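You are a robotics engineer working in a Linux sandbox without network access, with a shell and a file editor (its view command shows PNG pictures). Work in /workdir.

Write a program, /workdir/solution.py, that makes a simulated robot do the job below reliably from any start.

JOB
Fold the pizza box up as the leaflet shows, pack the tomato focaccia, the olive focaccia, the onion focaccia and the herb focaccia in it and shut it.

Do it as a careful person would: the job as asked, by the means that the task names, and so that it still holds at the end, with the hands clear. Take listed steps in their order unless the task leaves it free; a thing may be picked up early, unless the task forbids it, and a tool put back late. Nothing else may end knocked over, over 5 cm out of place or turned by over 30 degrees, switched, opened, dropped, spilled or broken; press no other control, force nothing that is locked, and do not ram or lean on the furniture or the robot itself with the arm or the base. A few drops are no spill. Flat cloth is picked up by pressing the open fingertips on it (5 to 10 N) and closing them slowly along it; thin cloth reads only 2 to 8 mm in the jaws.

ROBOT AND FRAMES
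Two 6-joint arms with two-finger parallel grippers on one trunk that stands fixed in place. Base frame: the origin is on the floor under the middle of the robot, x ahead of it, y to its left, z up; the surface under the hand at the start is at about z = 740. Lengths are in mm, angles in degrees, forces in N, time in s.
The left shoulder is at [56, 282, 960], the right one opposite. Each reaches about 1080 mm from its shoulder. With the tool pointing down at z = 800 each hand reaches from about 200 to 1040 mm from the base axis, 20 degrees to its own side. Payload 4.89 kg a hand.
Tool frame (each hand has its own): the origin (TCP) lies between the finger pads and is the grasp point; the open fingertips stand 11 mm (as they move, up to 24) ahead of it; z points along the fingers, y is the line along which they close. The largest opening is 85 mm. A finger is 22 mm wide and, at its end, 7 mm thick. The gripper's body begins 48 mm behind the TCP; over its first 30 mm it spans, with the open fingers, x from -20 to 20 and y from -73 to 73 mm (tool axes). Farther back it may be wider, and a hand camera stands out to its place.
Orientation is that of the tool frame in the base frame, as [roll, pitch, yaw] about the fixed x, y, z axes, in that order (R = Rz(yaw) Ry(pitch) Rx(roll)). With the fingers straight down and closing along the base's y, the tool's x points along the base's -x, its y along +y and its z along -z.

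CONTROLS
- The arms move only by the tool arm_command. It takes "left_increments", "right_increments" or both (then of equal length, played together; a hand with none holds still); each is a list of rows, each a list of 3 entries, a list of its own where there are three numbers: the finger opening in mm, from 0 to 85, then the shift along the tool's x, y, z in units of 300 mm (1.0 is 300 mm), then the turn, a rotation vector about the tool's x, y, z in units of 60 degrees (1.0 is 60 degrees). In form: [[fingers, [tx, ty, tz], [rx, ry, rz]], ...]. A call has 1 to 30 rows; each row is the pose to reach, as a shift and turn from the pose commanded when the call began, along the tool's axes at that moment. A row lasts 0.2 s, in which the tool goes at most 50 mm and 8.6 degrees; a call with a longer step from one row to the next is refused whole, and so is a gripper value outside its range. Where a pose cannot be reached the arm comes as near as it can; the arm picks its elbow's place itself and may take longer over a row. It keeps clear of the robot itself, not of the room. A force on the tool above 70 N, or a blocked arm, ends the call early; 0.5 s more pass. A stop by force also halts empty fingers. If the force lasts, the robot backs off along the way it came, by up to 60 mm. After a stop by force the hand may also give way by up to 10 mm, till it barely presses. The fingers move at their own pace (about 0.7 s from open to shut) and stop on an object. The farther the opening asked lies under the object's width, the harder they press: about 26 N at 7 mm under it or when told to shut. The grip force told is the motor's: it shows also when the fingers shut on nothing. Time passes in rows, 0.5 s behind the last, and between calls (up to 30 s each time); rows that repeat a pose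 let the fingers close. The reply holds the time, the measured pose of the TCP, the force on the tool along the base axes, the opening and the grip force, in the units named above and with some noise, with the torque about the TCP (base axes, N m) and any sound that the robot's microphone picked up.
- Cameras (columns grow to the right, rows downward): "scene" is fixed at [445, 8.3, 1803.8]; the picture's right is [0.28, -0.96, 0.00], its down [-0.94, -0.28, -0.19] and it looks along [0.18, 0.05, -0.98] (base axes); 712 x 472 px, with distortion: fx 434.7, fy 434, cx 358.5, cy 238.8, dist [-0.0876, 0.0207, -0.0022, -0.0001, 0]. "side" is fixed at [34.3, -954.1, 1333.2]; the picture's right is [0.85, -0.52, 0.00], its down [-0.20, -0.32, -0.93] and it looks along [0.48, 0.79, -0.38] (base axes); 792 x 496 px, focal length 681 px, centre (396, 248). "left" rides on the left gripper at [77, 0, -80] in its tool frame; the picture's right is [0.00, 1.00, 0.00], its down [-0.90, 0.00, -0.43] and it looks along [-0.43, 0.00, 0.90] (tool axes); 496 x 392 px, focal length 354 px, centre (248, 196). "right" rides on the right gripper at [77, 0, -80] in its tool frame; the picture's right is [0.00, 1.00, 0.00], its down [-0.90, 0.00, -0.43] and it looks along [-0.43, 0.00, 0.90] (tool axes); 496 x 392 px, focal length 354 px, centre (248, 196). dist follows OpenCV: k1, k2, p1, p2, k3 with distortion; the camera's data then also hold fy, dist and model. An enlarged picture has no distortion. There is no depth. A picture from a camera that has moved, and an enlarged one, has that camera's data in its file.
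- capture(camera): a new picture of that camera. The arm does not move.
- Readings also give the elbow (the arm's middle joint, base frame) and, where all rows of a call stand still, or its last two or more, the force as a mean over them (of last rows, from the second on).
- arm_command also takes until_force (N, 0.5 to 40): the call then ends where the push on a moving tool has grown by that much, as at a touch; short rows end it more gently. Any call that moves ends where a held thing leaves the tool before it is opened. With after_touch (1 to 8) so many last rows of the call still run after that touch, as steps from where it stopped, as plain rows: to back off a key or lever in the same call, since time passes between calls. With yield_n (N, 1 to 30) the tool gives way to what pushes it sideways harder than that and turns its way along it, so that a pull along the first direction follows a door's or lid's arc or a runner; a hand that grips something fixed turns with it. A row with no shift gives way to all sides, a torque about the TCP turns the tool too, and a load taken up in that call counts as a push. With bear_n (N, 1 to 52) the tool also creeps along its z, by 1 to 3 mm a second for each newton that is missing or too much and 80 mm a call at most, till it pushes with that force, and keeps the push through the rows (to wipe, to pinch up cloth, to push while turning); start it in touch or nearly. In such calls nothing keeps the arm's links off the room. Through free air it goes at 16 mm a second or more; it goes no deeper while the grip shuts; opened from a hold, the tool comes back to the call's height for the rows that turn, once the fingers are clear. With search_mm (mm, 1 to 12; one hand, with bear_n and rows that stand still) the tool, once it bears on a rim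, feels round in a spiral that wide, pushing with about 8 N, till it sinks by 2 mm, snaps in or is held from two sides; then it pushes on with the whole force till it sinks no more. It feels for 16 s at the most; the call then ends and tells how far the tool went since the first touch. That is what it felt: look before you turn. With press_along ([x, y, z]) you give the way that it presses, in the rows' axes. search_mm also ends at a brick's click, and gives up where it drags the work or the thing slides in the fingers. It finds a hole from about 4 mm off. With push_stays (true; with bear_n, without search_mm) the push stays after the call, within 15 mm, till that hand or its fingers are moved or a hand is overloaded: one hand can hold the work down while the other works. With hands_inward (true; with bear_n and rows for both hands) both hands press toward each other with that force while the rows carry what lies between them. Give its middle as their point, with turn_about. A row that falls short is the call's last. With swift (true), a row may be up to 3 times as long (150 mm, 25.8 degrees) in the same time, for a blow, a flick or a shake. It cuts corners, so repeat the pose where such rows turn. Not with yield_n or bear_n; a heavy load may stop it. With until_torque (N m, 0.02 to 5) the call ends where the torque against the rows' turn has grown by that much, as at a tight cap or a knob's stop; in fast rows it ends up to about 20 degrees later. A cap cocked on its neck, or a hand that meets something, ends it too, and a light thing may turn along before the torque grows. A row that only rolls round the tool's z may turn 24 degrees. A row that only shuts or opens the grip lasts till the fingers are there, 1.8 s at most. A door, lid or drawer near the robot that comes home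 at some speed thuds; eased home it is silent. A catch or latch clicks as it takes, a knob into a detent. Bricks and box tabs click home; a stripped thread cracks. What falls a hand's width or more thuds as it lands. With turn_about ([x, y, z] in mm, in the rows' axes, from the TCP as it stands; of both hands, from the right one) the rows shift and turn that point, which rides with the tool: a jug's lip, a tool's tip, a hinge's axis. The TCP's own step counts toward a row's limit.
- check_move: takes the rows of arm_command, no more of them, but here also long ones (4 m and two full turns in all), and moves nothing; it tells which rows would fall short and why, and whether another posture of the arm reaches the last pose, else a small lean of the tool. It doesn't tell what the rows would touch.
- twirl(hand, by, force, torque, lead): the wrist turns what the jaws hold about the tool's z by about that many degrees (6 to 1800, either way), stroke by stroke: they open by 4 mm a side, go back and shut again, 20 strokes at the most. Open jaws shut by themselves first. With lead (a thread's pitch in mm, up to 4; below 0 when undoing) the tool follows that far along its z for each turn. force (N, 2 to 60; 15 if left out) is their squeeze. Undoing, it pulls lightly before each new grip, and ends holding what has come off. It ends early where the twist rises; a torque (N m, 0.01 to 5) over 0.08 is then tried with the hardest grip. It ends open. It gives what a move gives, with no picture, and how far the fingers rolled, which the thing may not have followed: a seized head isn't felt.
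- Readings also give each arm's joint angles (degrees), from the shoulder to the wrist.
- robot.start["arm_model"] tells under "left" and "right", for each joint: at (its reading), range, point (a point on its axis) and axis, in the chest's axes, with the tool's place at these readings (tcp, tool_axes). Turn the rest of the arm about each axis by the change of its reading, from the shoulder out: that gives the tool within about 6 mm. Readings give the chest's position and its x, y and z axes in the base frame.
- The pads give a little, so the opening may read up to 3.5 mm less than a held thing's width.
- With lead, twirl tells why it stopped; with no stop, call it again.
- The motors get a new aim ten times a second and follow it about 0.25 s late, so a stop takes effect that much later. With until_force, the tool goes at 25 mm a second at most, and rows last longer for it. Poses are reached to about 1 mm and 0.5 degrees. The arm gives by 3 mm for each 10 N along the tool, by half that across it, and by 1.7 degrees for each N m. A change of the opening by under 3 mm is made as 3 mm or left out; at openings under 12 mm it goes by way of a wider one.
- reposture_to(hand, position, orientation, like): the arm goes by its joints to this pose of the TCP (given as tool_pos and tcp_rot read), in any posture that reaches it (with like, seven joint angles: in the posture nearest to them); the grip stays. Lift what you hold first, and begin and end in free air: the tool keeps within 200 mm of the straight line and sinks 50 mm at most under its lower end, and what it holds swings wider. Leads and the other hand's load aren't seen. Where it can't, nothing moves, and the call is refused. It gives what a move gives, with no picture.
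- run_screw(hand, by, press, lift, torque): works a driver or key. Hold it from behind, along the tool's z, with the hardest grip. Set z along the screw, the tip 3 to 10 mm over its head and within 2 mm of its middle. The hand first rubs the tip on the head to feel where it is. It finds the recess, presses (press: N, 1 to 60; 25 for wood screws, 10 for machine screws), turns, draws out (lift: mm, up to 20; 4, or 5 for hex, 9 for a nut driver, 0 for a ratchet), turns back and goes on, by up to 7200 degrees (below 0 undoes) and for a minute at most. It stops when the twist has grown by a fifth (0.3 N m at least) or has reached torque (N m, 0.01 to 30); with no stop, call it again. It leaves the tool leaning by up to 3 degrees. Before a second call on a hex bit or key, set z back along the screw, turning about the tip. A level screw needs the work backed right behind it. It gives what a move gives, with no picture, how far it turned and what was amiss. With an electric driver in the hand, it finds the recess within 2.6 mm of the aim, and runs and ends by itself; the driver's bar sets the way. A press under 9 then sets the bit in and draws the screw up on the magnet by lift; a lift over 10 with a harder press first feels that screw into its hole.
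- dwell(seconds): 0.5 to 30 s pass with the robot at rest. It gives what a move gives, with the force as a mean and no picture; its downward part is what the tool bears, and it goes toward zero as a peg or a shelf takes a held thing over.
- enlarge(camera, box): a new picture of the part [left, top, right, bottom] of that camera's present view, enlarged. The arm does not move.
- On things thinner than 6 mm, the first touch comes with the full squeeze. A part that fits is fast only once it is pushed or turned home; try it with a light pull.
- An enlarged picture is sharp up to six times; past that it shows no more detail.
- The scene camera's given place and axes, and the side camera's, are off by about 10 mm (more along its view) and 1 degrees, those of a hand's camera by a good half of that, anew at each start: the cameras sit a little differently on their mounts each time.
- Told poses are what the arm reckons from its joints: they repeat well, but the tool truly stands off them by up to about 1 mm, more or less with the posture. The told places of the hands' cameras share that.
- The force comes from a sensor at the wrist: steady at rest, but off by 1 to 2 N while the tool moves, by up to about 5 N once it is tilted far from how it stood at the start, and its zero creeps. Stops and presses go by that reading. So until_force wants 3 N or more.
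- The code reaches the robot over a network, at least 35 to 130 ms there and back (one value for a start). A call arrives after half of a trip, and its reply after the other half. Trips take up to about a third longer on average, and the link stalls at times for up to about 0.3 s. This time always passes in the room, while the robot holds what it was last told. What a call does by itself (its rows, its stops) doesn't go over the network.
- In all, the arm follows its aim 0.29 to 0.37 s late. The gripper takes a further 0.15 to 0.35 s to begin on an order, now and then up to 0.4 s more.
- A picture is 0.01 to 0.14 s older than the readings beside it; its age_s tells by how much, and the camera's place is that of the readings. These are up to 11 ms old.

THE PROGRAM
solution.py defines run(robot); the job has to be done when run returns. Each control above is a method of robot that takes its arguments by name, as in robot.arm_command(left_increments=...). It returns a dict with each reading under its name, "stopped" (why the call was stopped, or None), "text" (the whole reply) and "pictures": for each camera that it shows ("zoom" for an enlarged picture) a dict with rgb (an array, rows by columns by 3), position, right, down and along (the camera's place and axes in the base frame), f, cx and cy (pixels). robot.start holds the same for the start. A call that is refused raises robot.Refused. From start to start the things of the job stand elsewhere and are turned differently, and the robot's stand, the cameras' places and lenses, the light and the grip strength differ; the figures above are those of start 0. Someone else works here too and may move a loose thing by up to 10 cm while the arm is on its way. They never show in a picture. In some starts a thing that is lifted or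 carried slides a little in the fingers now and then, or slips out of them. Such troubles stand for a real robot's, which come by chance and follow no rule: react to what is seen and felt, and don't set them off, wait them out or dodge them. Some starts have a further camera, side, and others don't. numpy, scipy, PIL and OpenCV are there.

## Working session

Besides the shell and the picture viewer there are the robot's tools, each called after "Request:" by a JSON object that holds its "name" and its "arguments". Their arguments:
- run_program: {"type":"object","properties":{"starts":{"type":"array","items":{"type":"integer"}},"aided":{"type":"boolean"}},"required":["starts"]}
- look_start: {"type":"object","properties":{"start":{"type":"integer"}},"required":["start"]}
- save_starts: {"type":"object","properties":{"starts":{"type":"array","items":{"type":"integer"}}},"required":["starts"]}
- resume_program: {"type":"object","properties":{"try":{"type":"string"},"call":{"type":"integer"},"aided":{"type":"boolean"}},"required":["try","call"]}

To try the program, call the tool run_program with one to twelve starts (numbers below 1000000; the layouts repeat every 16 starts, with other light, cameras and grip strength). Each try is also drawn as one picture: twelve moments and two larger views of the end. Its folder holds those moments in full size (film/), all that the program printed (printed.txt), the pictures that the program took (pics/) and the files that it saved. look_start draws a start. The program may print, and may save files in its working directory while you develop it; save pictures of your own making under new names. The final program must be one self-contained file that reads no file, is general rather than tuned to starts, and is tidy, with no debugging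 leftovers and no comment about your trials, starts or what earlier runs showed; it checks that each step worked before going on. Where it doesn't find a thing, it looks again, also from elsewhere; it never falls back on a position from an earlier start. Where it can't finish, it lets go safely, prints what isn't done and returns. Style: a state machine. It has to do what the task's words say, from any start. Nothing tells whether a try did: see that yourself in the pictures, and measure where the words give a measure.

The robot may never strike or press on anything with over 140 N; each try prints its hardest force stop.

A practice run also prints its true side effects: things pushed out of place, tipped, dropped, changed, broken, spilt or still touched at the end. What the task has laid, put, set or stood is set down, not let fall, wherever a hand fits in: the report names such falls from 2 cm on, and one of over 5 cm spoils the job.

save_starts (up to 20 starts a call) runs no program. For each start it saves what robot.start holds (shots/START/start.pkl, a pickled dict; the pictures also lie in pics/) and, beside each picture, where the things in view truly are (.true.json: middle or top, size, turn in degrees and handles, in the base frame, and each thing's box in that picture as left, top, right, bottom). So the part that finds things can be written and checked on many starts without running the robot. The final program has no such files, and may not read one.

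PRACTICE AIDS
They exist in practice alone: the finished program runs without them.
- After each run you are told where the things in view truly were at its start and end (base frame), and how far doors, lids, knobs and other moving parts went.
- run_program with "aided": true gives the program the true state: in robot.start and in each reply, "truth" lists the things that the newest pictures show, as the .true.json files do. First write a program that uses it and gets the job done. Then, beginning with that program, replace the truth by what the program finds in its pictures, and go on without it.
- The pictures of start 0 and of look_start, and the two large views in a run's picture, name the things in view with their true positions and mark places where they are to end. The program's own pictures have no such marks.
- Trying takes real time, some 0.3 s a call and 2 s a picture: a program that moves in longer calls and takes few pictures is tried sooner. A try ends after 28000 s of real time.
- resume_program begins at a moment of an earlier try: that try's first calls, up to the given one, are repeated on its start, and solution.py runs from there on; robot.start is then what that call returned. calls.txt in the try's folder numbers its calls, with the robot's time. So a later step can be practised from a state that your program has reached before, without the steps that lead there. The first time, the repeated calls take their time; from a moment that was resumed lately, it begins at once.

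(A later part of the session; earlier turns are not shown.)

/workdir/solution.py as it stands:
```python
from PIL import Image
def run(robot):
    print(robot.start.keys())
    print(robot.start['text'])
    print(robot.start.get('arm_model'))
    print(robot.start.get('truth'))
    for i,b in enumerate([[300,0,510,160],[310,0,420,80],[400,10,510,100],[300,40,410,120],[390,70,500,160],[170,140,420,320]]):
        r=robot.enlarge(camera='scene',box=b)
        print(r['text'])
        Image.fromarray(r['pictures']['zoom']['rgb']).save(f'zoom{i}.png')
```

View /workdir/tmp/m1.png

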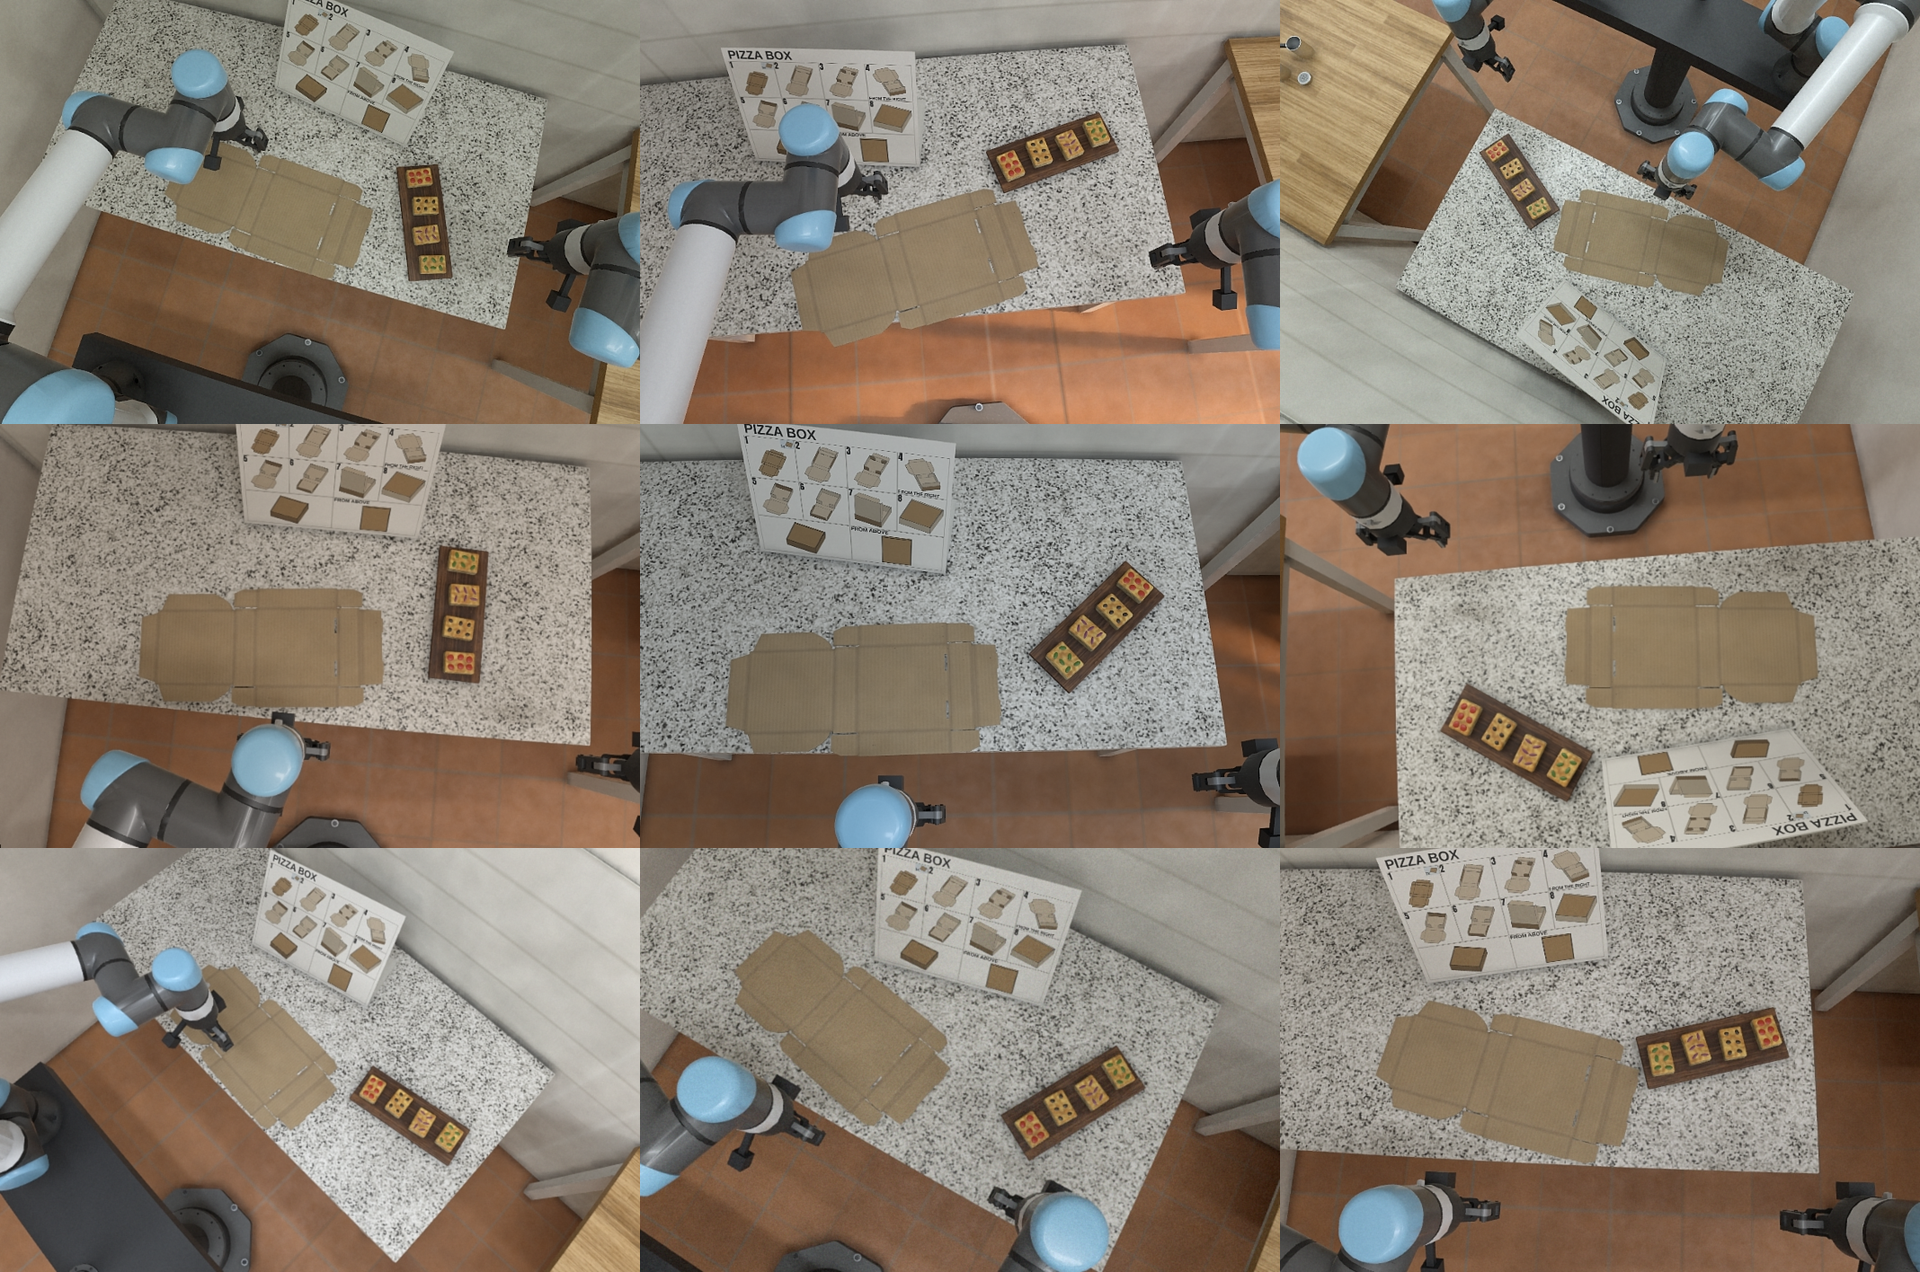

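View /workdir/tmp/m2.png

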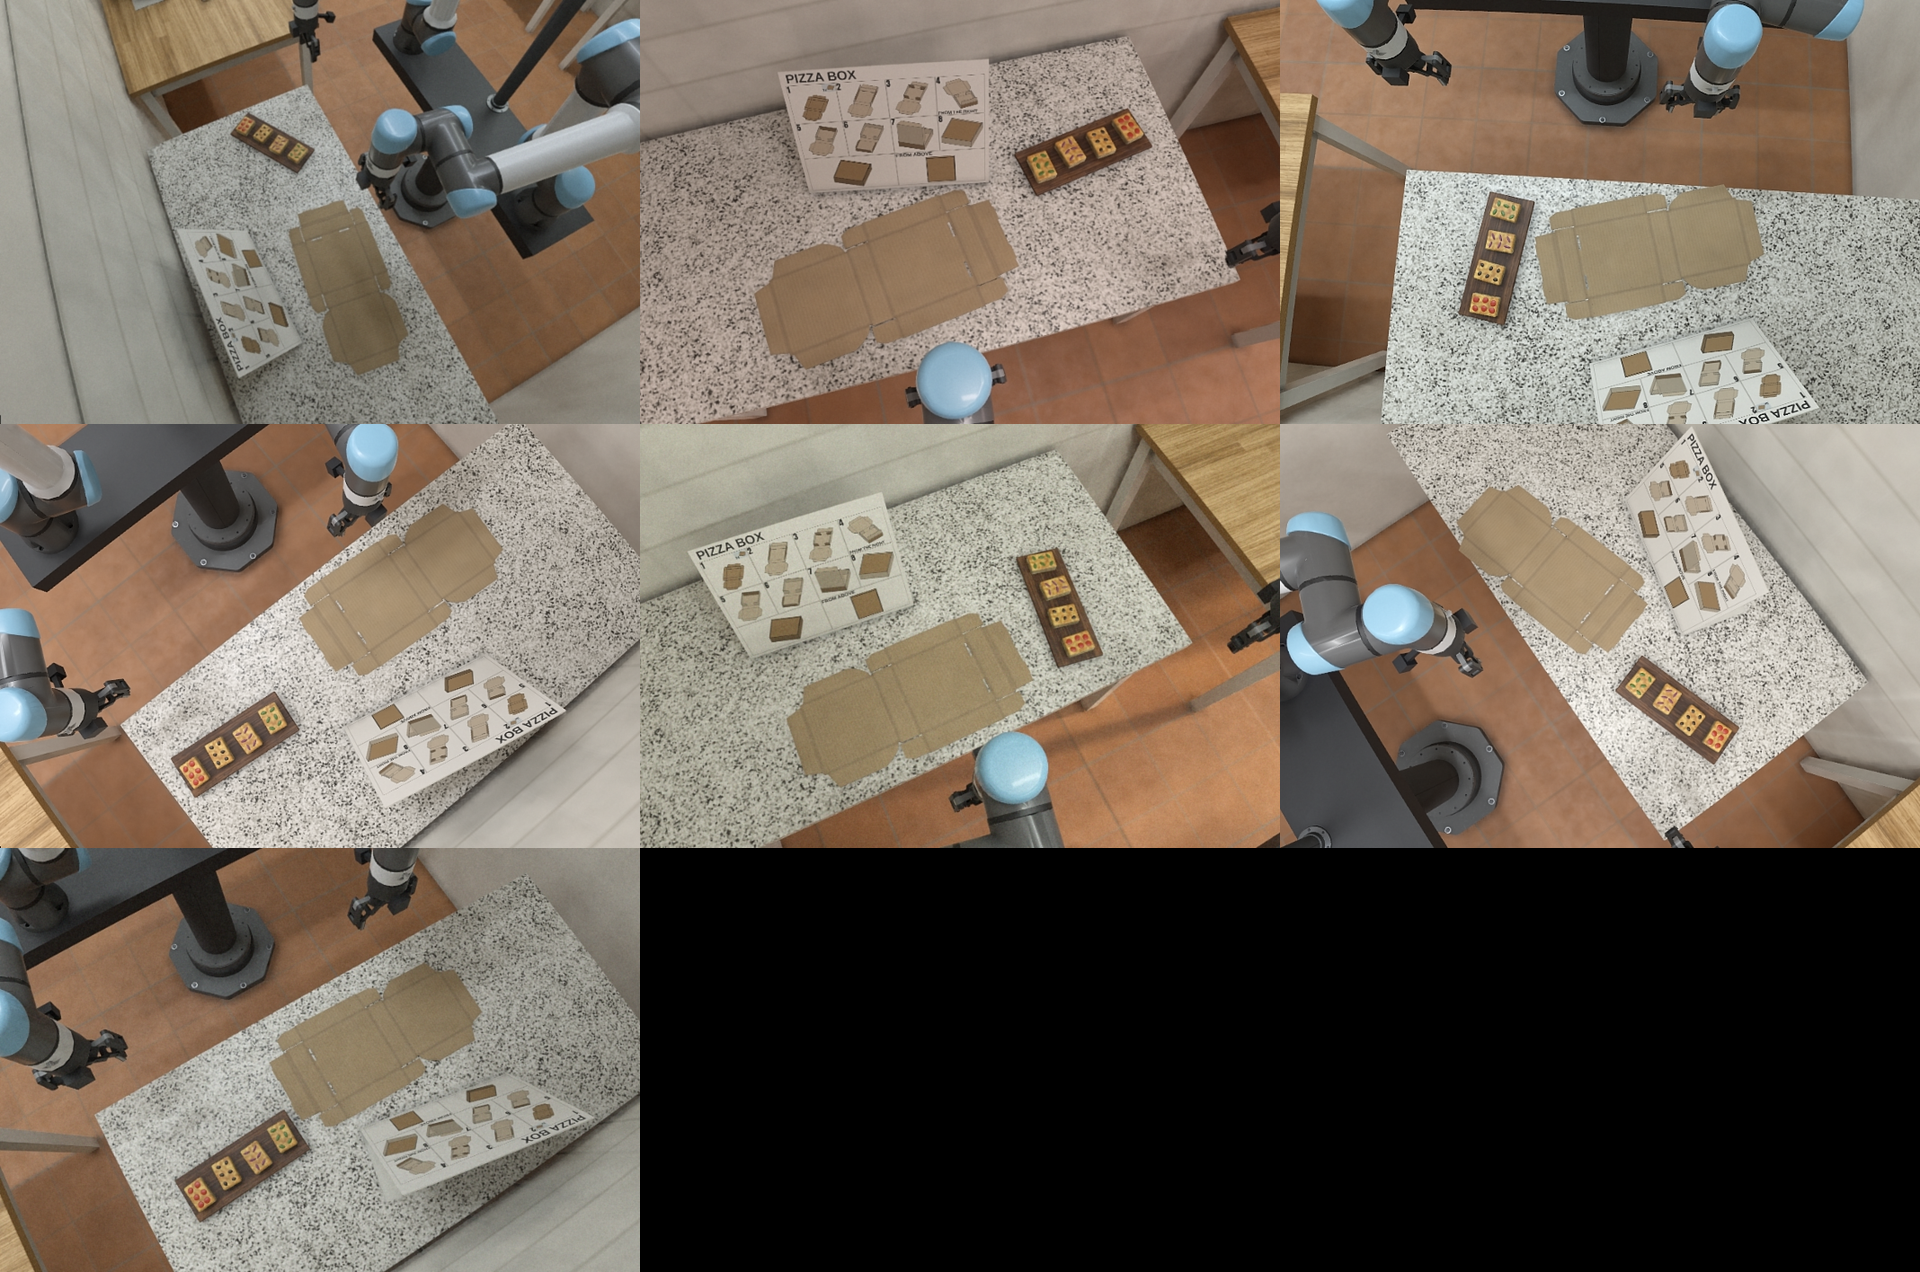

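View /workdir/tmp/m3.png

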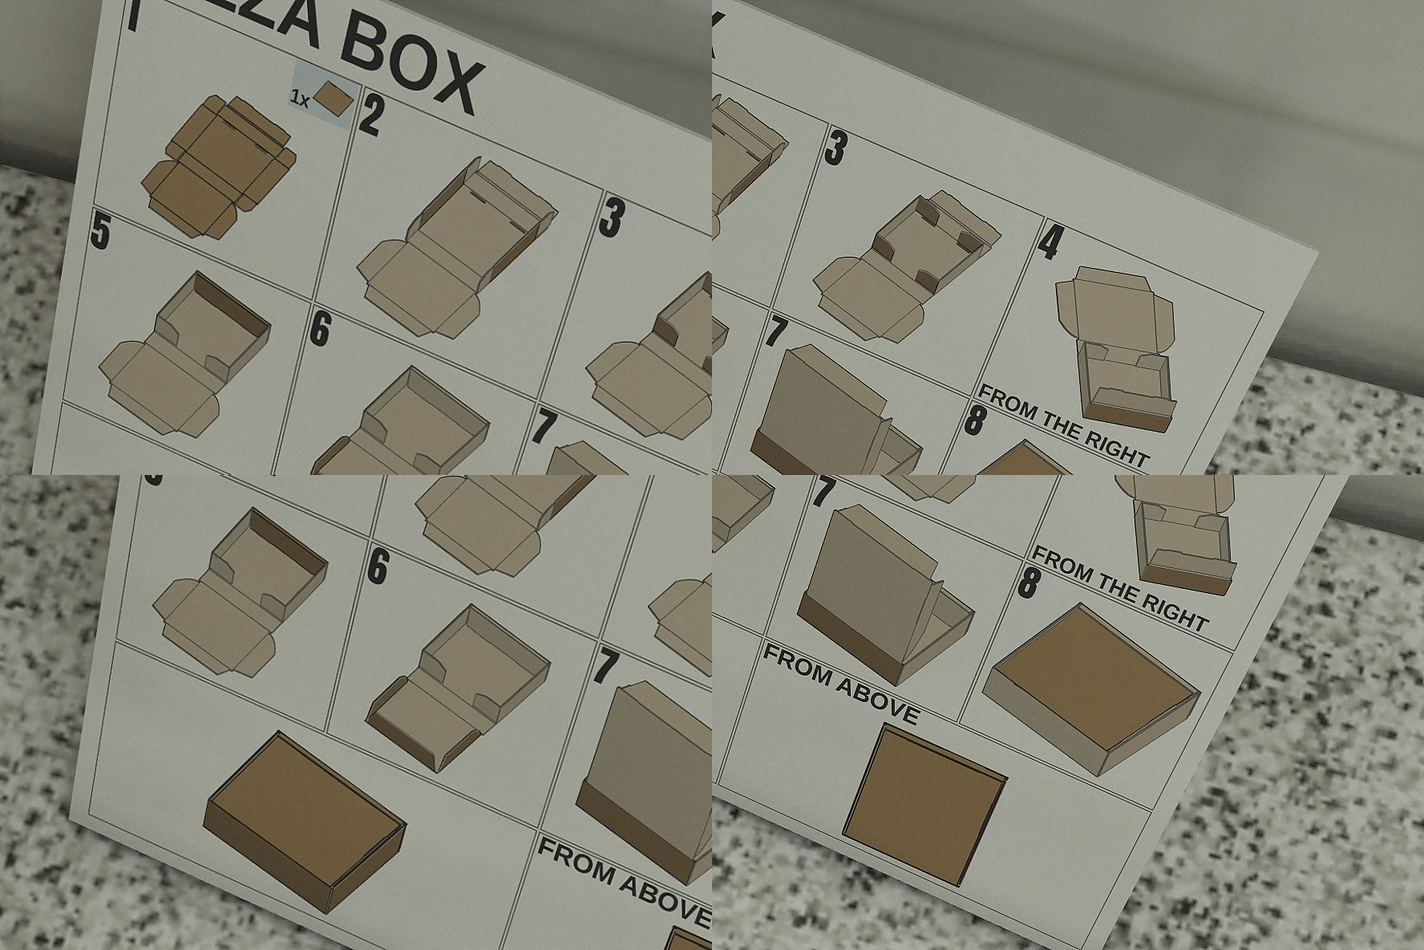

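```bash
cd /workdir; python3 - <<'EOF'
import json,pickle,numpy as np
from collections import defaultdict
acc=defaultdict(list)
for s in range(16):
    d=pickle.load(open(f'shots/{s}/start.pkl','rb'))
    T={}
    for c in d['pictures']:
        for t in json.load(open(f'shots/{s}/pics/000_{c}.true.json'))['things']: T[t['name']]=t
    b=T['pizza box']
    if 'leaflet' in T: print(s,T['leaflet'])
    c=np.array(b['centre'])
    # yaw refine from lid flap
    yaw=np.radians(b['yaw'])
    for n in ['pizza box lid flap','pizza box lid']:
        if n in T:
            v=np.array(T[n]['centre'])-c; yaw=np.arctan2(-v[0],v[1]);break
    R=np.array([[np.cos(yaw),np.sin(yaw),0],[-np.sin(yaw),np.cos(yaw),0],[0,0,1]])
    for n,t in T.items():
        if n.startswith('pizza box ') and 'pivot' in t:
            acc[n].append(np.r_[R@(np.array(t['centre'])-c),R@(np.array(t['pivot'])-c),R@np.array(t['axis']),R@(np.array(t['handles'][0])-c) if 'handles' in t else [0,0,0],t['shut_open'],t['now']])
    print(s,list(d['pictures']),round(np.degrees(yaw),1))
np.set_printoptions(precision=1,suppress=True,linewidth=200)
for n,a in acc.items(): print(n.ljust(30),len(a),np.mean(a,0), np.std(a,0).max().round(1))
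EOF
```

```text
0 ['scene', 'right', 'left', 'side'] -3.6
1 {'name': 'leaflet', 'centre': [979.0, 297.0, 873.0], 'size': [420.0, 193.0, 265.0], 'yaw': -98.0, 'tilt': 0, 'foot_top_z': [740.0, 1005.0], 'box': [0, 126, 314, 470]}
1 ['scene', 'right', 'left', 'side'] 11.8
2 ['scene', 'right', 'left', 'side'] 14.7
3 ['scene', 'right', 'left', 'side'] 5.3
4 ['scene', 'right', 'left', 'side'] 1.5
5 ['scene', 'right', 'left', 'side'] -5.0
6 ['scene', 'right', 'left', 'side'] -2.7
7 ['scene', 'right', 'left', 'side'] -11.0
8 ['scene', 'right', 'left', 'side'] -11.9
9 ['scene', 'right', 'left', 'side'] -7.0
10 ['scene', 'right', 'left', 'side'] 7.0
11 ['scene', 'right', 'left', 'side'] 14.5
12 ['scene', 'right', 'left', 'side'] -4.0
13 ['scene', 'right', 'left', 'side'] -0.2
14 ['scene', 'right', 'left', 'side'] 16.0
15 ['scene', 'right', 'left', 'side'] -1.7
pizza box right back ear       5 [115.6 120.4   0.  116.5  93.2   0.    1.   -0.    0.  111.3 140.5   0.   90.    0.    0. ] 0.4
pizza box back wall            15 [  0.  120.9   0.    0.1  96.5   0.    1.   -0.    0.    0.    0.    0.   90.    0.    0. ] 0.6
pizza box right lid wing       4 [105.9 239.2   0.   87.1 236.1   0.   -0.   -1.    0.  119.4 250.4   0.   90.    0.    0. ] 0.3
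pizza box lid                  10 [  0.1 236.4   0.    0.3 144.5   0.    1.   -0.    0.    0.    0.    0.   90.    0.    0. ] 0.4
pizza box right side           9 [115.7   0.    0.   91.5   0.1   0.   -0.   -1.    0.    0.    0.    0.   90.    0.    0. ] 0.6
pizza box left back ear        16 [-115.4  120.3    0.  -116.3   93.1    0.     1.    -0.     0.  -105.8  140.7    0.    90.     0.     0. ] 0.5
pizza box left lid wing        14 [-105.5  239.5    0.   -86.8  236.3    0.     0.     1.     0.  -118.8  250.4    0.    90.     0.     0. ] 0.8
pizza box lid flap             4 [  0.  347.3   0.    0.2 327.5   0.    1.   -0.    0.    0.1 359.5   0.   90.    0.    0. ] 0.3
pizza box left side            16 [-115.6   -0.1    0.   -91.6    0.     0.     0.     1.     0.     0.     0.     0.    90.     0.     0. ] 0.6
pizza box right front ear      3 [ 115.5 -122.7    0.   116.1  -93.4    0.    -1.     0.     0.   110.9 -145.5    0.    90.     0.     0. ] 0.9
pizza box left front ear       14 [-115.7 -122.3    0.  -116.3  -93.3    0.    -1.     0.     0.  -106.1 -145.3    0.    90.     0.     0. ] 0.8
pizza box front wall           12 [  -0.1 -120.8    0.    -0.1  -96.7    0.    -1.     0.     0.     0.     0.     0.    90.     0.     0. ] 0.6
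pizza box wall top             11 [  -0.1 -148.2    0.    -0.1 -144.6    0.    -1.     0.     0.     0.     0.     0.    90.     0.     0. ] 0.7
pizza box inner wall           9 [   0.  -175.3    0.    -0.1 -151.4    0.    -1.    -0.     0.    -0.1 -190.6    0.    90.     0.     0. ] 0.9
```

```bash
cd /workdir; pip list 2>/dev/null | head -30; mkdir -p src; cat > src/lib0.py <<'EOF'
import numpy as np, time
from scipy.spatial.transform import Rotation as Rot
from PIL import Image
np.set_printoptions(precision=1,suppress=True,linewidth=200)
def rz(a): return Rot.from_euler('z',a,degrees=True).as_matrix()
def rx(a): return Rot.from_euler('x',a,degrees=True).as_matrix()
def ry(a): return Rot.from_euler('y',a,degrees=True).as_matrix()
DOWN=np.diag([-1.,1,-1])
class Bot:
    def __init__(s,robot):
        s.r=robot; s.last=robot.start; s.cmd={}; s.w={}; s.truth={}
        for h in('left','right'):
            s.cmd[h]=s.pose(h); s.w[h]=min(85.,max(0,s.last[h+'_width']))
        s.note(robot.start)
    def pose(s,h):
        return np.array(s.last[h+'_tool_pos'],float),Rot.from_euler('xyz',s.last[h+'_tcp_rot'],degrees=True).as_matrix()
    def note(s,r):
        if 'left_tool_pos' in r: s.last=r
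        for t in r.get('truth',[]) or []: s.truth[t['name']]=t
        return r
    def F(s,h): return np.array(s.last[h+'_ft_force'])
    def path(s,h,wps,v=40,wv=8):
        p,R=s.cmd[h]; w=s.w[h]; out=[]
        for wp in wps:
            p1=np.array(wp[0],float) if wp[0] is not None else p; R1=wp[1] if len(wp)>1 and wp[1] is not None else R
            if len(wp)>2 and wp[2] is not None: w=wp[2]
            rv=Rot.from_matrix(R.T@R1).as_rotvec()
            n=max(1,int(np.ceil(max(np.linalg.norm(p1-p)/v,np.degrees(np.linalg.norm(rv))/wv))))
            for i in range(1,n+1): out.append((p+(p1-p)*i/n,R@Rot.from_rotvec(rv*i/n).as_matrix(),w))
            p,R=p1,R1
        return out
    def play(s,paths,**kw):
        n=max(len(p) for p in paths.values())
        paths={h:p+[p[-1]]*(n-len(p)) for h,p in paths.items()}
        for k in range(0,n,30):
            args={}
            for h,P in paths.items():
                p0,R0=s.cmd[h]
                args[h+'_increments']=[[float(w),(R0.T@(p-p0)/300).tolist(),(Rot.from_matrix(R0.T@R).as_rotvec(degrees=True)/60).tolist()] for p,R,w in P[k:k+30]]
            r=s.note(s.r.arm_command(**args,**kw))
            for h,P in paths.items():
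                p,R,w=P[k:k+30][-1]; s.w[h]=w
                s.cmd[h]=s.pose(h) if (r['stopped'] or 'bear_n' in kw or 'yield_n' in kw) else (p,R)
            if r['stopped']: print('   STOPPED',r['stopped']); break
        return r
    def go(s,h,wps,v=40,wv=8,**kw): return s.play({h:s.path(h,wps,v,wv)},**kw)
    def go2(s,l,r,v=40,wv=8,**kw): return s.play({'left':s.path('left',l,v,wv),'right':s.path('right',r,v,wv)},**kw)
    def cap(s,c): return s.note(s.r.capture(camera=c))['pictures'][c]
    def zoom(s,c,b): return s.note(s.r.enlarge(camera=c,box=[int(x) for x in b]))['pictures']['zoom']
    def ang(s): return {n[10:]:t['now'] for n,t in s.truth.items() if 'now' in t}
def save(p,n): Image.fromarray(p['rgb']).save(n+'.png')
EOF
cat > src/e1.py <<'EOF'
import pickle
def run(robot):
    b=Bot(robot)
    c=np.array([623,130,740.]); B=rz(-3.6)
    t=time.time()
    r=b.go('left',[(c+B@[40,240,260],B@ry(25)@DOWN,85)])
    print(time.time()-t, r.keys(), list(r['pictures'])); print(r['text']); print(b.cmd['left'][0], Rot.from_matrix(b.cmd['left'][1]).as_euler('xyz',degrees=True))
    P=[]
    for (x,y) in [(0,240),(0,60),(0,-90)]:
        r=b.go('left',[(c+B@[105,y,240],B@ry(25)@DOWN,85)])
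        print(np.array(r['left_tool_pos'])-b.cmd['left'][0])
        t=time.time();P.append(b.cap('left'));print(time.time()-t)
    b.go('left',[(c+B@[-50,300,260],DOWN,0)])
    r=robot.capture(camera='left');print(r['text'])
    P.append(r['pictures']['left'])
    P.append(b.zoom('scene',[170,140,300,300]))
    P.append(b.zoom('scene',[290,170,420,320]))
    b.go('left',[(c+B@[0,0,100],DOWN,0)])
    P.append(b.zoom('side',[280,130,420,250]))
    pickle.dump(P,open('P.pkl','wb'))
    print(b.ang())
EOF
cat src/lib0.py src/e1.py > solution.py
```

```text
(no output)
```

Request:
{"name": "run_program", "arguments": {"starts": [0], "aided": true}}

```text
start 0: the program ran to its end; ended at 14 s after 13 calls; force stops 0; side effects: none; picture: runs/003_start0/film.png
truly, at the start (base frame, mm): pizza box middle [623.0, 130.0, 741.0], turned -4.0 degrees; tomato focaccia middle [816.0, -169.0, 760.0], turned 113.0 degrees; pizza box inside top [624.0, 132.0, 743.0], turned -4.0 degrees; olive focaccia middle [744.0, -205.0, 760.0], turned 107.0 degrees; onion focaccia middle [666.0, -225.0, 760.0], turned 113.0 degrees; herb focaccia middle [594.0, -261.0, 760.0], turned 107.0 degrees; pizza box right back ear middle [746.0, 243.0, 741.0], turned to 0.0 degrees (shut 90.0, open 0.0); pizza box back wall middle [631.0, 251.0, 741.0], turned to -0.0 degrees (shut 90.0, open 0.0); pizza box right lid wing middle [744.0, 362.0, 741.0], turned to 0.0 degrees (shut 90.0, open 0.0); pizza box lid middle [638.0, 366.0, 741.0], turned to 0.0 degrees (shut 90.0, open 0.0); pizza box right side middle [739.0, 123.0, 741.0], turned to 0.0 degrees (shut 90.0, open 0.0); pizza box left back ear middle [516.0, 257.0, 741.0], turned to 0.0 degrees (shut 90.0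, open 0.0); pizza box left lid wing middle [533.0, 376.0, 741.0], turned to 0.0 degrees (shut 90.0, open 0.0); pizza box lid flap middle [645.0, 477.0, 741.0], turned to 0.0 degrees (shut 90.0, open 0.0); pizza box left side middle [508.0, 137.0, 741.0], turned to 0.0 degrees (shut 90.0, open 0.0); pizza box right front ear middle [731.0, 1.0, 741.0], turned to -0.0 degrees (shut 90.0, open 0.0)
truly, at the end (base frame, mm): pizza box middle [623.0, 130.0, 741.0], turned -4.0 degrees; tomato focaccia middle [816.0, -169.0, 760.0], turned 113.0 degrees; pizza box inside top [624.0, 132.0, 743.0], turned -4.0 degrees; olive focaccia middle [744.0, -205.0, 760.0], turned 107.0 degrees; onion focaccia middle [666.0, -225.0, 760.0], turned 113.0 degrees; herb focaccia middle [594.0, -261.0, 760.0], turned 107.0 degrees; pizza box left side middle [508.0, 137.0, 741.0], turned to 0.0 degrees (shut 90.0, open 0.0); pizza box right side middle [739.0, 123.0, 741.0], turned to 0.0 degrees (shut 90.0, open 0.0); pizza box front wall middle [616.0, 9.0, 741.0], turned to -0.0 degrees (shut 90.0, open 0.0); pizza box back wall middle [631.0, 251.0, 741.0], turned to -0.0 degrees (shut 90.0, open 0.0); pizza box wall top middle [614.0, -18.0, 741.0], turned to -0.0 degrees (shut 90.0, open 0.0); pizza box left back ear middle [516.0, 257.0, 741.0], turned to 0.0 degrees (shut 90.0, open 0.0); pizza box right back ear middle [746.0, 243.0, 741.0], turned to 0.0 degrees (shut 90.0, open 0.0); pizza box left front ear middle [501.0, 15.0, 741.0], turned to -0.0 degrees (shut 90.0, open 0.0); pizza box right front ear middle [731.0, 1.0, 741.0], turned to -0.0 degrees (shut 90.0, open 0.0); pizza box inner wall middle [612.0, -45.0, 741.0], turned to 0.0 degrees (shut 90.0, open 0.0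)
truly, parts that move: pizza box right back ear turns from 90 (shut) to 0 (open) degrees: 0 at the start, 0 to 0 on the way, 0 at the end; pizza box back wall turns from 90 (shut) to 0 (open) degrees: -0 at the start, -0 to -0 on the way, -0 at the end; pizza box right lid wing turns from 90 (shut) to 0 (open) degrees: 0 at the start, 0 to 0 on the way, 0 at the end; pizza box lid turns from 90 (shut) to 0 (open) degrees: 0 at the start, 0 to 0 on the way, 0 at the end; pizza box right side turns from 90 (shut) to 0 (open) degrees: 0 at the start, 0 to 0 on the way, 0 at the end; pizza box left back ear turns from 90 (shut) to 0 (open) degrees: 0 at the start, 0 to 0 on the way, 0 at the end; pizza box left lid wing turns from 90 (shut) to 0 (open) degrees: 0 at the start, 0 to 0 on the way, 0 at the end; pizza box lid flap turns from 90 (shut) to 0 (open) degrees: 0 at the start, 0 to 0 on the way, 0 at the end
1.0576963424682617 dict_keys(['stopped', 'text', 't', 'left_tool_pos', 'left_tcp_rot', 'left_ft_force', 'left_ft_torque', 'left_width', 'left_gripper_force', 'left_joint angles', 'left_elbow', 'right_tool_pos', 'right_tcp_rot', 'right_ft_force', 'right_ft_torque', 'right_width', 'right_gripper_force', 'right_joint angles', 'right_elbow', "left joints allow a turn about the tool's z of", 'chest position', 'chest axes', 'truth', 'pictures']) []
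t: 1.6
left_tool_pos: [677.9, 367.1, 1000.3]
left_tcp_rot: [-179.6, -24.8, 176.4]
left_ft_force: [0.4, -0.8, 0.6]
left_ft_torque: [0.1, 0.02, -0.06]
left_width: 85.2
left_gripper_force: 0.1
left_joint angles: [-6.1, 32.8, 0.0, 65.4, 73.7, 93.7, -8.9]
left_elbow: [289.1, 438.0, 1317.2]
right_tool_pos: [615.0, -370.4, 1072.5]
right_tcp_rot: [-179.8, 0.1, -180.0]
right_ft_force: [-0.2, 0.0, -0.1]
right_ft_torque: [-0.01, -0.01, 0.01]
right_width: 85.2
right_gripper_force: 0.1
right_joint angles: [-8.7, 7.4, 0.0, 92.5, 99.9, 90.2, -8.7]
right_elbow: [115.0, -420.9, 1381.0]
left joints allow a turn about the tool's z of: [160.0, -180.0]
chest position: [0.1, -0.0, 960.1]
chest axes: [[1.0, 0.0, 0.0], [0.0, 1.0, 0.0], [0.0, 0.0, 1.0]]
[ 678.  367. 1000.] [180.  -25.  176.4]
[-0.5 -0.5 -0.5]
0.4105956554412842
[-0.1  0.9 -0.5]
0.5405826568603516
[ 0.5  0.7 -0.9]
0.37898969650268555
taken
{'right back ear': 0.0, 'back wall': -0.0, 'right lid wing': 0.0, 'lid': 0.0, 'right side': 0.0, 'left back ear': 0.0, 'left lid wing': 0.0, 'lid flap': 0.0, 'left side': 0.0, 'right front ear': -0.0, 'front wall': -0.0, 'wall top': -0.0, 'inner wall': 0.0, 'left front ear': -0.0}
```

```bash
cd /workdir; cat > tmp/rect.py <<'EOF'
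import numpy as np,cv2,pickle
from PIL import Image
from scipy.spatial.transform import Rotation as Rot
def proj(p,X):
    d=X-np.array(p['position']); x=d@np.array(p['right']);y=d@np.array(p['down']);z=d@np.array(p['along'])
    x=x/z;y=y/z
    if 'dist' in p and p['dist'] is not None:
        k1,k2,p1,p2,k3=p['dist'];r2=x*x+y*y;f=1+k1*r2+k2*r2**2+k3*r2**3
        x,y=x*f+2*p1*x*y+p2*(r2+2*x*x),y*f+p1*(r2+2*y*y)+2*p2*x*y
    return np.stack([p['cx']+p['f']*x,p['cy']+p.get('fy',p['f'])*y],-1)
def rect(p,c,yaw,xr,yr,s,z=743):
    B=Rot.from_euler('z',yaw,degrees=True).as_matrix()
    Y,X=np.meshgrid(np.arange(yr[1],yr[0],-1/s),np.arange(xr[1],xr[0],-1/s))
    W=np.stack([X,Y,0*X],-1)@B.T+[c[0],c[1],z]
    uv=proj(p,W).astype(np.float32)-0.5
    return cv2.remap(p['rgb'],uv[...,0],uv[...,1],cv2.INTER_CUBIC)
EOF
python3 - <<'EOF'
import sys;sys.path.insert(0,'tmp')
from rect import *
P=pickle.load(open('runs/003_start0/P.pkl','rb'))
print([(p['rgb'].shape) for p in P],P[0].keys())
s=2.5
R=[rect(p,(623,130),-3.6,(-160,160),(-220,390),s) for p in P[:3]]
im=R[0].copy()
a=int((390-150)*s);b=int((390+10)*s)
im[:,a:b]=R[1][:,a:b];im[:,b:]=R[2][:,b:]
for y in range(-200,390,50):
    u=int((390-y)*s);cv2.line(im,(u,0),(u,im.shape[0]),(0,0,255),1);cv2.putText(im,str(y),(u+2,12),0,0.5,(255,0,0),2)
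for x in range(-150,160,50):
    v=int((160-x)*s);cv2.line(im,(0,v),(im.shape[1],v),(0,0,255),1);cv2.putText(im,str(x),(2,v-2),0,0.5,(255,0,0),2)
Image.fromarray(im).save('tmp/a.png')
Image.fromarray(np.vstack([np.pad(P[3]['rgb'],((0,0),(0,P[6]['rgb'].shape[1]-496),(0,0))),P[6]['rgb']])).save('tmp/b.png')
EOF
```

```text
[(392, 496, 3), (392, 496, 3), (392, 496, 3), (392, 496, 3), (475, 712, 3), (475, 712, 3), (496, 792, 3)] dict_keys(['position', 'right', 'down', 'along', 'f', 'cx', 'cy', 'age_s', 'rgb'])
```

View /workdir/tmp/a.png

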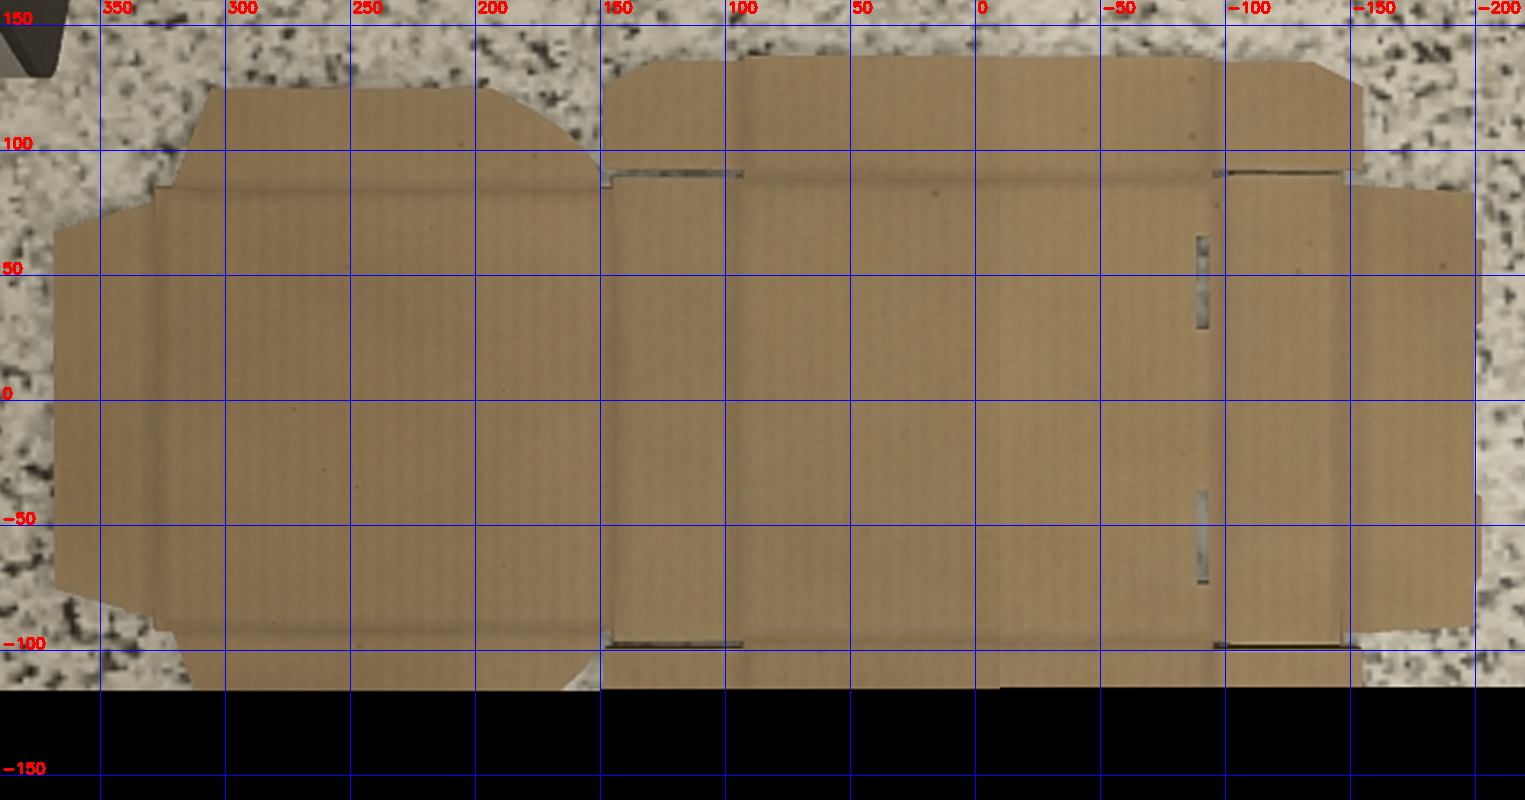

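View /workdir/tmp/b.png

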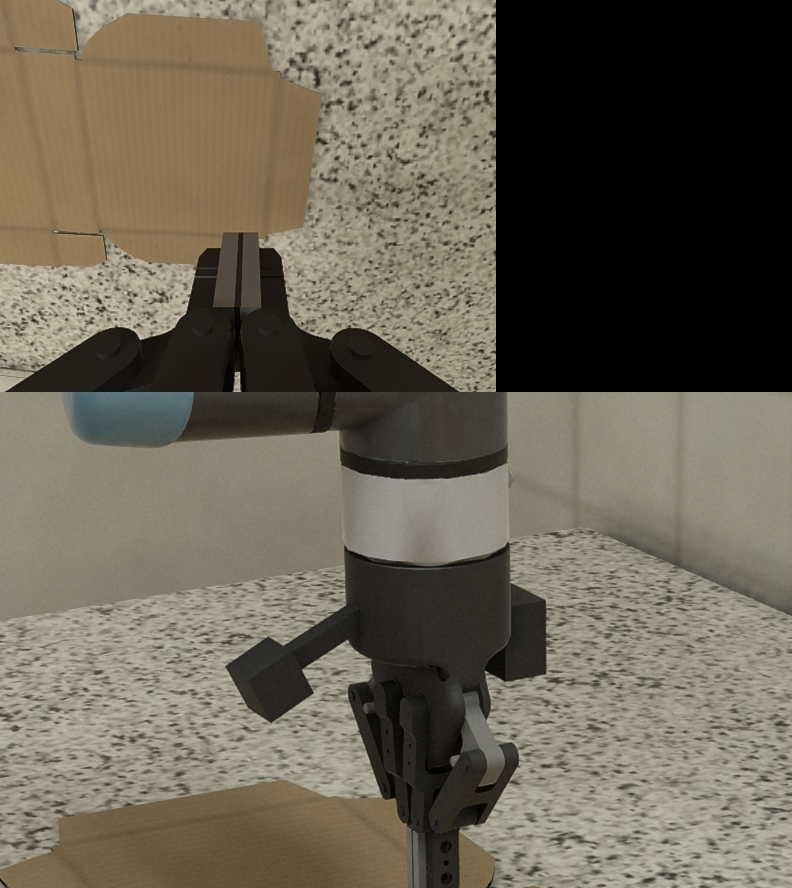

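```bash
cd /workdir; cat >> src/lib0.py <<'EOF'
LOG=open('log.txt','w')
def log(*a): print(*a,file=LOG,flush=True)
print=log
EOF
cat > src/e2.py <<'EOF'
def run(robot):
    b=Bot(robot)
    c=np.array([623,130,740.]); B=rz(-3.6)
    TIP=24
    def T(p,R,w=0): return (c+B@np.array(p,float)-B@R@[0,0,TIP],B@R,w)
    def st(h): p,R=b.pose(h); return B.T@(p+R@[0,0,TIP]-c),B.T@b.F(h)
    RL=rx(-35)@DOWN
    RR=DOWN
    b.go2([T([30,20,60],RL)],[T([-155,-150,200],RR),T([-155,-20,60],RR)])
    b.go('left',[T([30,20,14],RL)]);
    r=b.go('left',[T([30,20,-5],RL)],v=2,until_force=4); log(r['text']); log('left touch',st('left'))
    p=st('left')[0]
    b.go('left',[T(p-[0,0,5],RL)],v=2); log('left',st('left'))
    b.go('right',[T([-148,-20,8],RR)]);
    b.go('right',[T([-148+-6,-20,8],RR)]);
    b.go('right',[T([-154,-20,-5],RR)],v=1,until_force=3); log('right touch',st('right'))
    p=st('right')[0]
    for dz in (0.5,1,1.5,2,2.5,3):
        b.go('right',[T(p+[0,0,dz],RR)]); log(dz,st('right'))
    z0=0.8
    b.go('right',[T([-156,-20,z0],RR)]);
    b.go('right',[T([-140,-20,z0],RR)],v=1,until_force=5); log('edge',st('right'),st('left'))
    p=st('right')[0]
    x0=p[0]+1
    for a in [0,3,6,10,15,20,30,45,60,75,90]:
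        t=np.radians(a)
        b.go('right',[T([x0+48*(1-np.cos(t)),-20,z0+max(0,48*np.sin(t)-max(0,a-15)*0.15)],RR)],v=3)
        save(b.zoom('side',[230,180,480,340]),f's{a:03d}')
        log(a,st('right'),st('left'),b.ang()['left side'],b.truth['pizza box']['centre'])
    for a in [90,100,110,120,130,140]:
        t=np.radians(a)
        r=40
        q=[-91.5-r*np.cos(t)-1.5-11,-20,1.5+r*np.sin(t)+1.5*np.sin(t-np.pi/2)]
        b.go('right',[T(q,RR)],v=3)
        save(b.zoom('side',[230,180,480,340]),f's{a:03d}')
        log(a,st('right'),st('left'),b.ang()['left side'])
        b.go('right',[T([-135,-20,45],RR)],v=5)
        b.cap('side'); log('   released',st('right'),b.ang()['left side'])
    robot.dwell(seconds=20)
    b.cap('side'); log('   later',b.ang())
EOF
cat src/lib0.py src/e2.py > solution.py
```

```text
(no output)
```

Request:
{"name": "run_program", "arguments": {"starts": [0], "aided": true}}

```text
start 0: the program crashed; ended at 7 s after 3 calls; force stops 0; side effects: pizza carton is still touched; picture: runs/004_start0/film.png
truly, at the start (base frame, mm): pizza box middle [623.0, 130.0, 741.0], turned -4.0 degrees; tomato focaccia middle [816.0, -169.0, 760.0], turned 113.0 degrees; pizza box inside top [624.0, 132.0, 743.0], turned -4.0 degrees; olive focaccia middle [744.0, -205.0, 760.0], turned 107.0 degrees; onion focaccia middle [666.0, -225.0, 760.0], turned 113.0 degrees; herb focaccia middle [594.0, -261.0, 760.0], turned 107.0 degrees; pizza box right back ear middle [746.0, 243.0, 741.0], turned to 0.0 degrees (shut 90.0, open 0.0); pizza box back wall middle [631.0, 251.0, 741.0], turned to -0.0 degrees (shut 90.0, open 0.0); pizza box right lid wing middle [744.0, 362.0, 741.0], turned to 0.0 degrees (shut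 90.0, open 0.0); pizza box lid middle [638.0, 366.0, 741.0], turned to 0.0 degrees (shut 90.0, open 0.0); pizza box right side middle [739.0, 123.0, 741.0], turned to 0.0 degrees (shut 90.0, open 0.0); pizza box left back ear middle [516.0, 257.0, 741.0], turned to 0.0 degrees (shut 90.0, open 0.0); pizza box left lid wing middle [533.0, 376.0, 741.0], turned to 0.0 degrees (shut 90.0, open 0.0); pizza box lid flap middle [645.0, 477.0, 741.0], turned to 0.0 degrees (shut 90.0, open 0.0); pizza box left side middle [508.0, 137.0, 741.0], turned to 0.0 degrees (shut 90.0, open 0.0); pizza box right front ear middle [731.0, 1.0, 741.0], turned to -0.0 degrees (shut 90.0, open 0.0)
truly, at the end (base frame, mm): pizza box middle [624.0, 130.0, 741.0], turned -4.0 degrees; tomato focaccia middle [816.0, -169.0, 760.0], turned 113.0 degrees; pizza box inside top [624.0, 132.0, 743.0], turned -4.0 degrees; olive focaccia middle [744.0, -205.0, 760.0], turned 107.0 degrees; onion focaccia middle [666.0, -225.0, 760.0], turned 113.0 degrees; herb focaccia middle [594.0, -261.0, 760.0], turned 107.0 degrees; pizza box left side middle [508.0, 137.0, 741.0], turned to 0.0 degrees (shut 90.0, open 0.0); pizza box back wall middle [631.0, 251.0, 741.0], turned to 0.0 degrees (shut 90.0, open 0.0); pizza box right side middle [739.0, 123.0, 741.0], turned to 0.0 degrees (shut 90.0, open 0.0); pizza box right back ear middle [746.0, 243.0, 742.0], turned to 0.0 degrees (shut 90.0, open 0.0); pizza box left front ear middle [501.0, 15.0, 742.0], turned to -0.0 degrees (shut 90.0, open 0.0); pizza box front wall middle [616.0, 9.0, 741.0], turned to -0.0 degrees (shut 90.0, open 0.0); pizza box left back ear middle [516.0, 257.0, 741.0], turned to 0.0 degrees (shut 90.0, open 0.0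); pizza box right front ear middle [731.0, 1.0, 742.0], turned to 0.0 degrees (shut 90.0, open 0.0); pizza box wall top middle [614.0, -18.0, 741.0], turned to -0.0 degrees (shut 90.0, open 0.0); pizza box lid middle [638.0, 366.0, 741.0], turned to -0.0 degrees (shut 90.0, open 0.0)
truly, parts that move: pizza box right back ear turns from 90 (shut) to 0 (open) degrees: 0 at the start, 0 to 0 on the way, 0 at the end; pizza box back wall turns from 90 (shut) to 0 (open) degrees: -0 at the start, -0 to -0 on the way, 0 at the end; pizza box right lid wing turns from 90 (shut) to 0 (open) degrees: 0 at the start, 0 to 0 on the way, 0 at the end; pizza box lid turns from 90 (shut) to 0 (open) degrees: 0 at the start, 0 to 0 on the way, -0 at the end; pizza box right side turns from 90 (shut) to 0 (open) degrees: 0 at the start, 0 to 0 on the way, 0 at the end; pizza box left back ear turns from 90 (shut) to 0 (open) degrees: 0 at the start, 0 to 0 on the way, 0 at the end; pizza box left lid wing turns from 90 (shut) to 0 (open) degrees: 0 at the start, 0 to 0 on the way, 0 at the end; pizza box lid flap turns from 90 (shut) to 0 (open) degrees: 0 at the start, 0 to 0 on the way, 0 at the end
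Traceback (most recent call last):
  File "solution.py", line 65, in run
    r=b.go('left',[T([30,20,-5],RL)],v=2,until_force=4); log(r['text']); log('left touch',st('left'))
  File "solution.py", line 46, in go
    def go(s,h,wps,v=40,wv=8,**kw): return s.play({h:s.path(h,wps,v,wv)},**kw)
                                           ~~~~~~^^^^^^^^^^^^^^^^^^^^^^^^^^^^^
  File "solution.py", line 44, in play
    if r['stopped']: print('   STOPPED',r['stopped']); break
                     ~~~~~^^^^^^^^^^^^^^^^^^^^^^^^^^^
  File "solution.py", line 53, in log
    def log(*a): print(*a,file=LOG,flush=True)
                 ~~~~~^^^^^^^^^^^^^^^^^^^^^^^^
TypeError: log() got an unexpected keyword argument 'file'
```

```bash
cd /workdir; cat > tmp/last.sh <<'EOF'
#!/bin/bash
ls -d /workdir/runs/* | sort | tail -1
EOF
chmod +x tmp/last.sh; D=$(tmp/last.sh); sed 's/array//g' $D/log.txt | grep -v -E "joint|elbow|chest"
```

```text
(no output)
```

```bash
cd /workdir; sed -i '/^print=log/d; s/print(.   STOPPED/log('"'"'   STOPPED/' src/lib0.py; grep STOPPED src/lib0.py; cat src/lib0.py src/e2.py > solution.py
```

```text
            if r['stopped']: log('   STOPPED',r['stopped']); break
```

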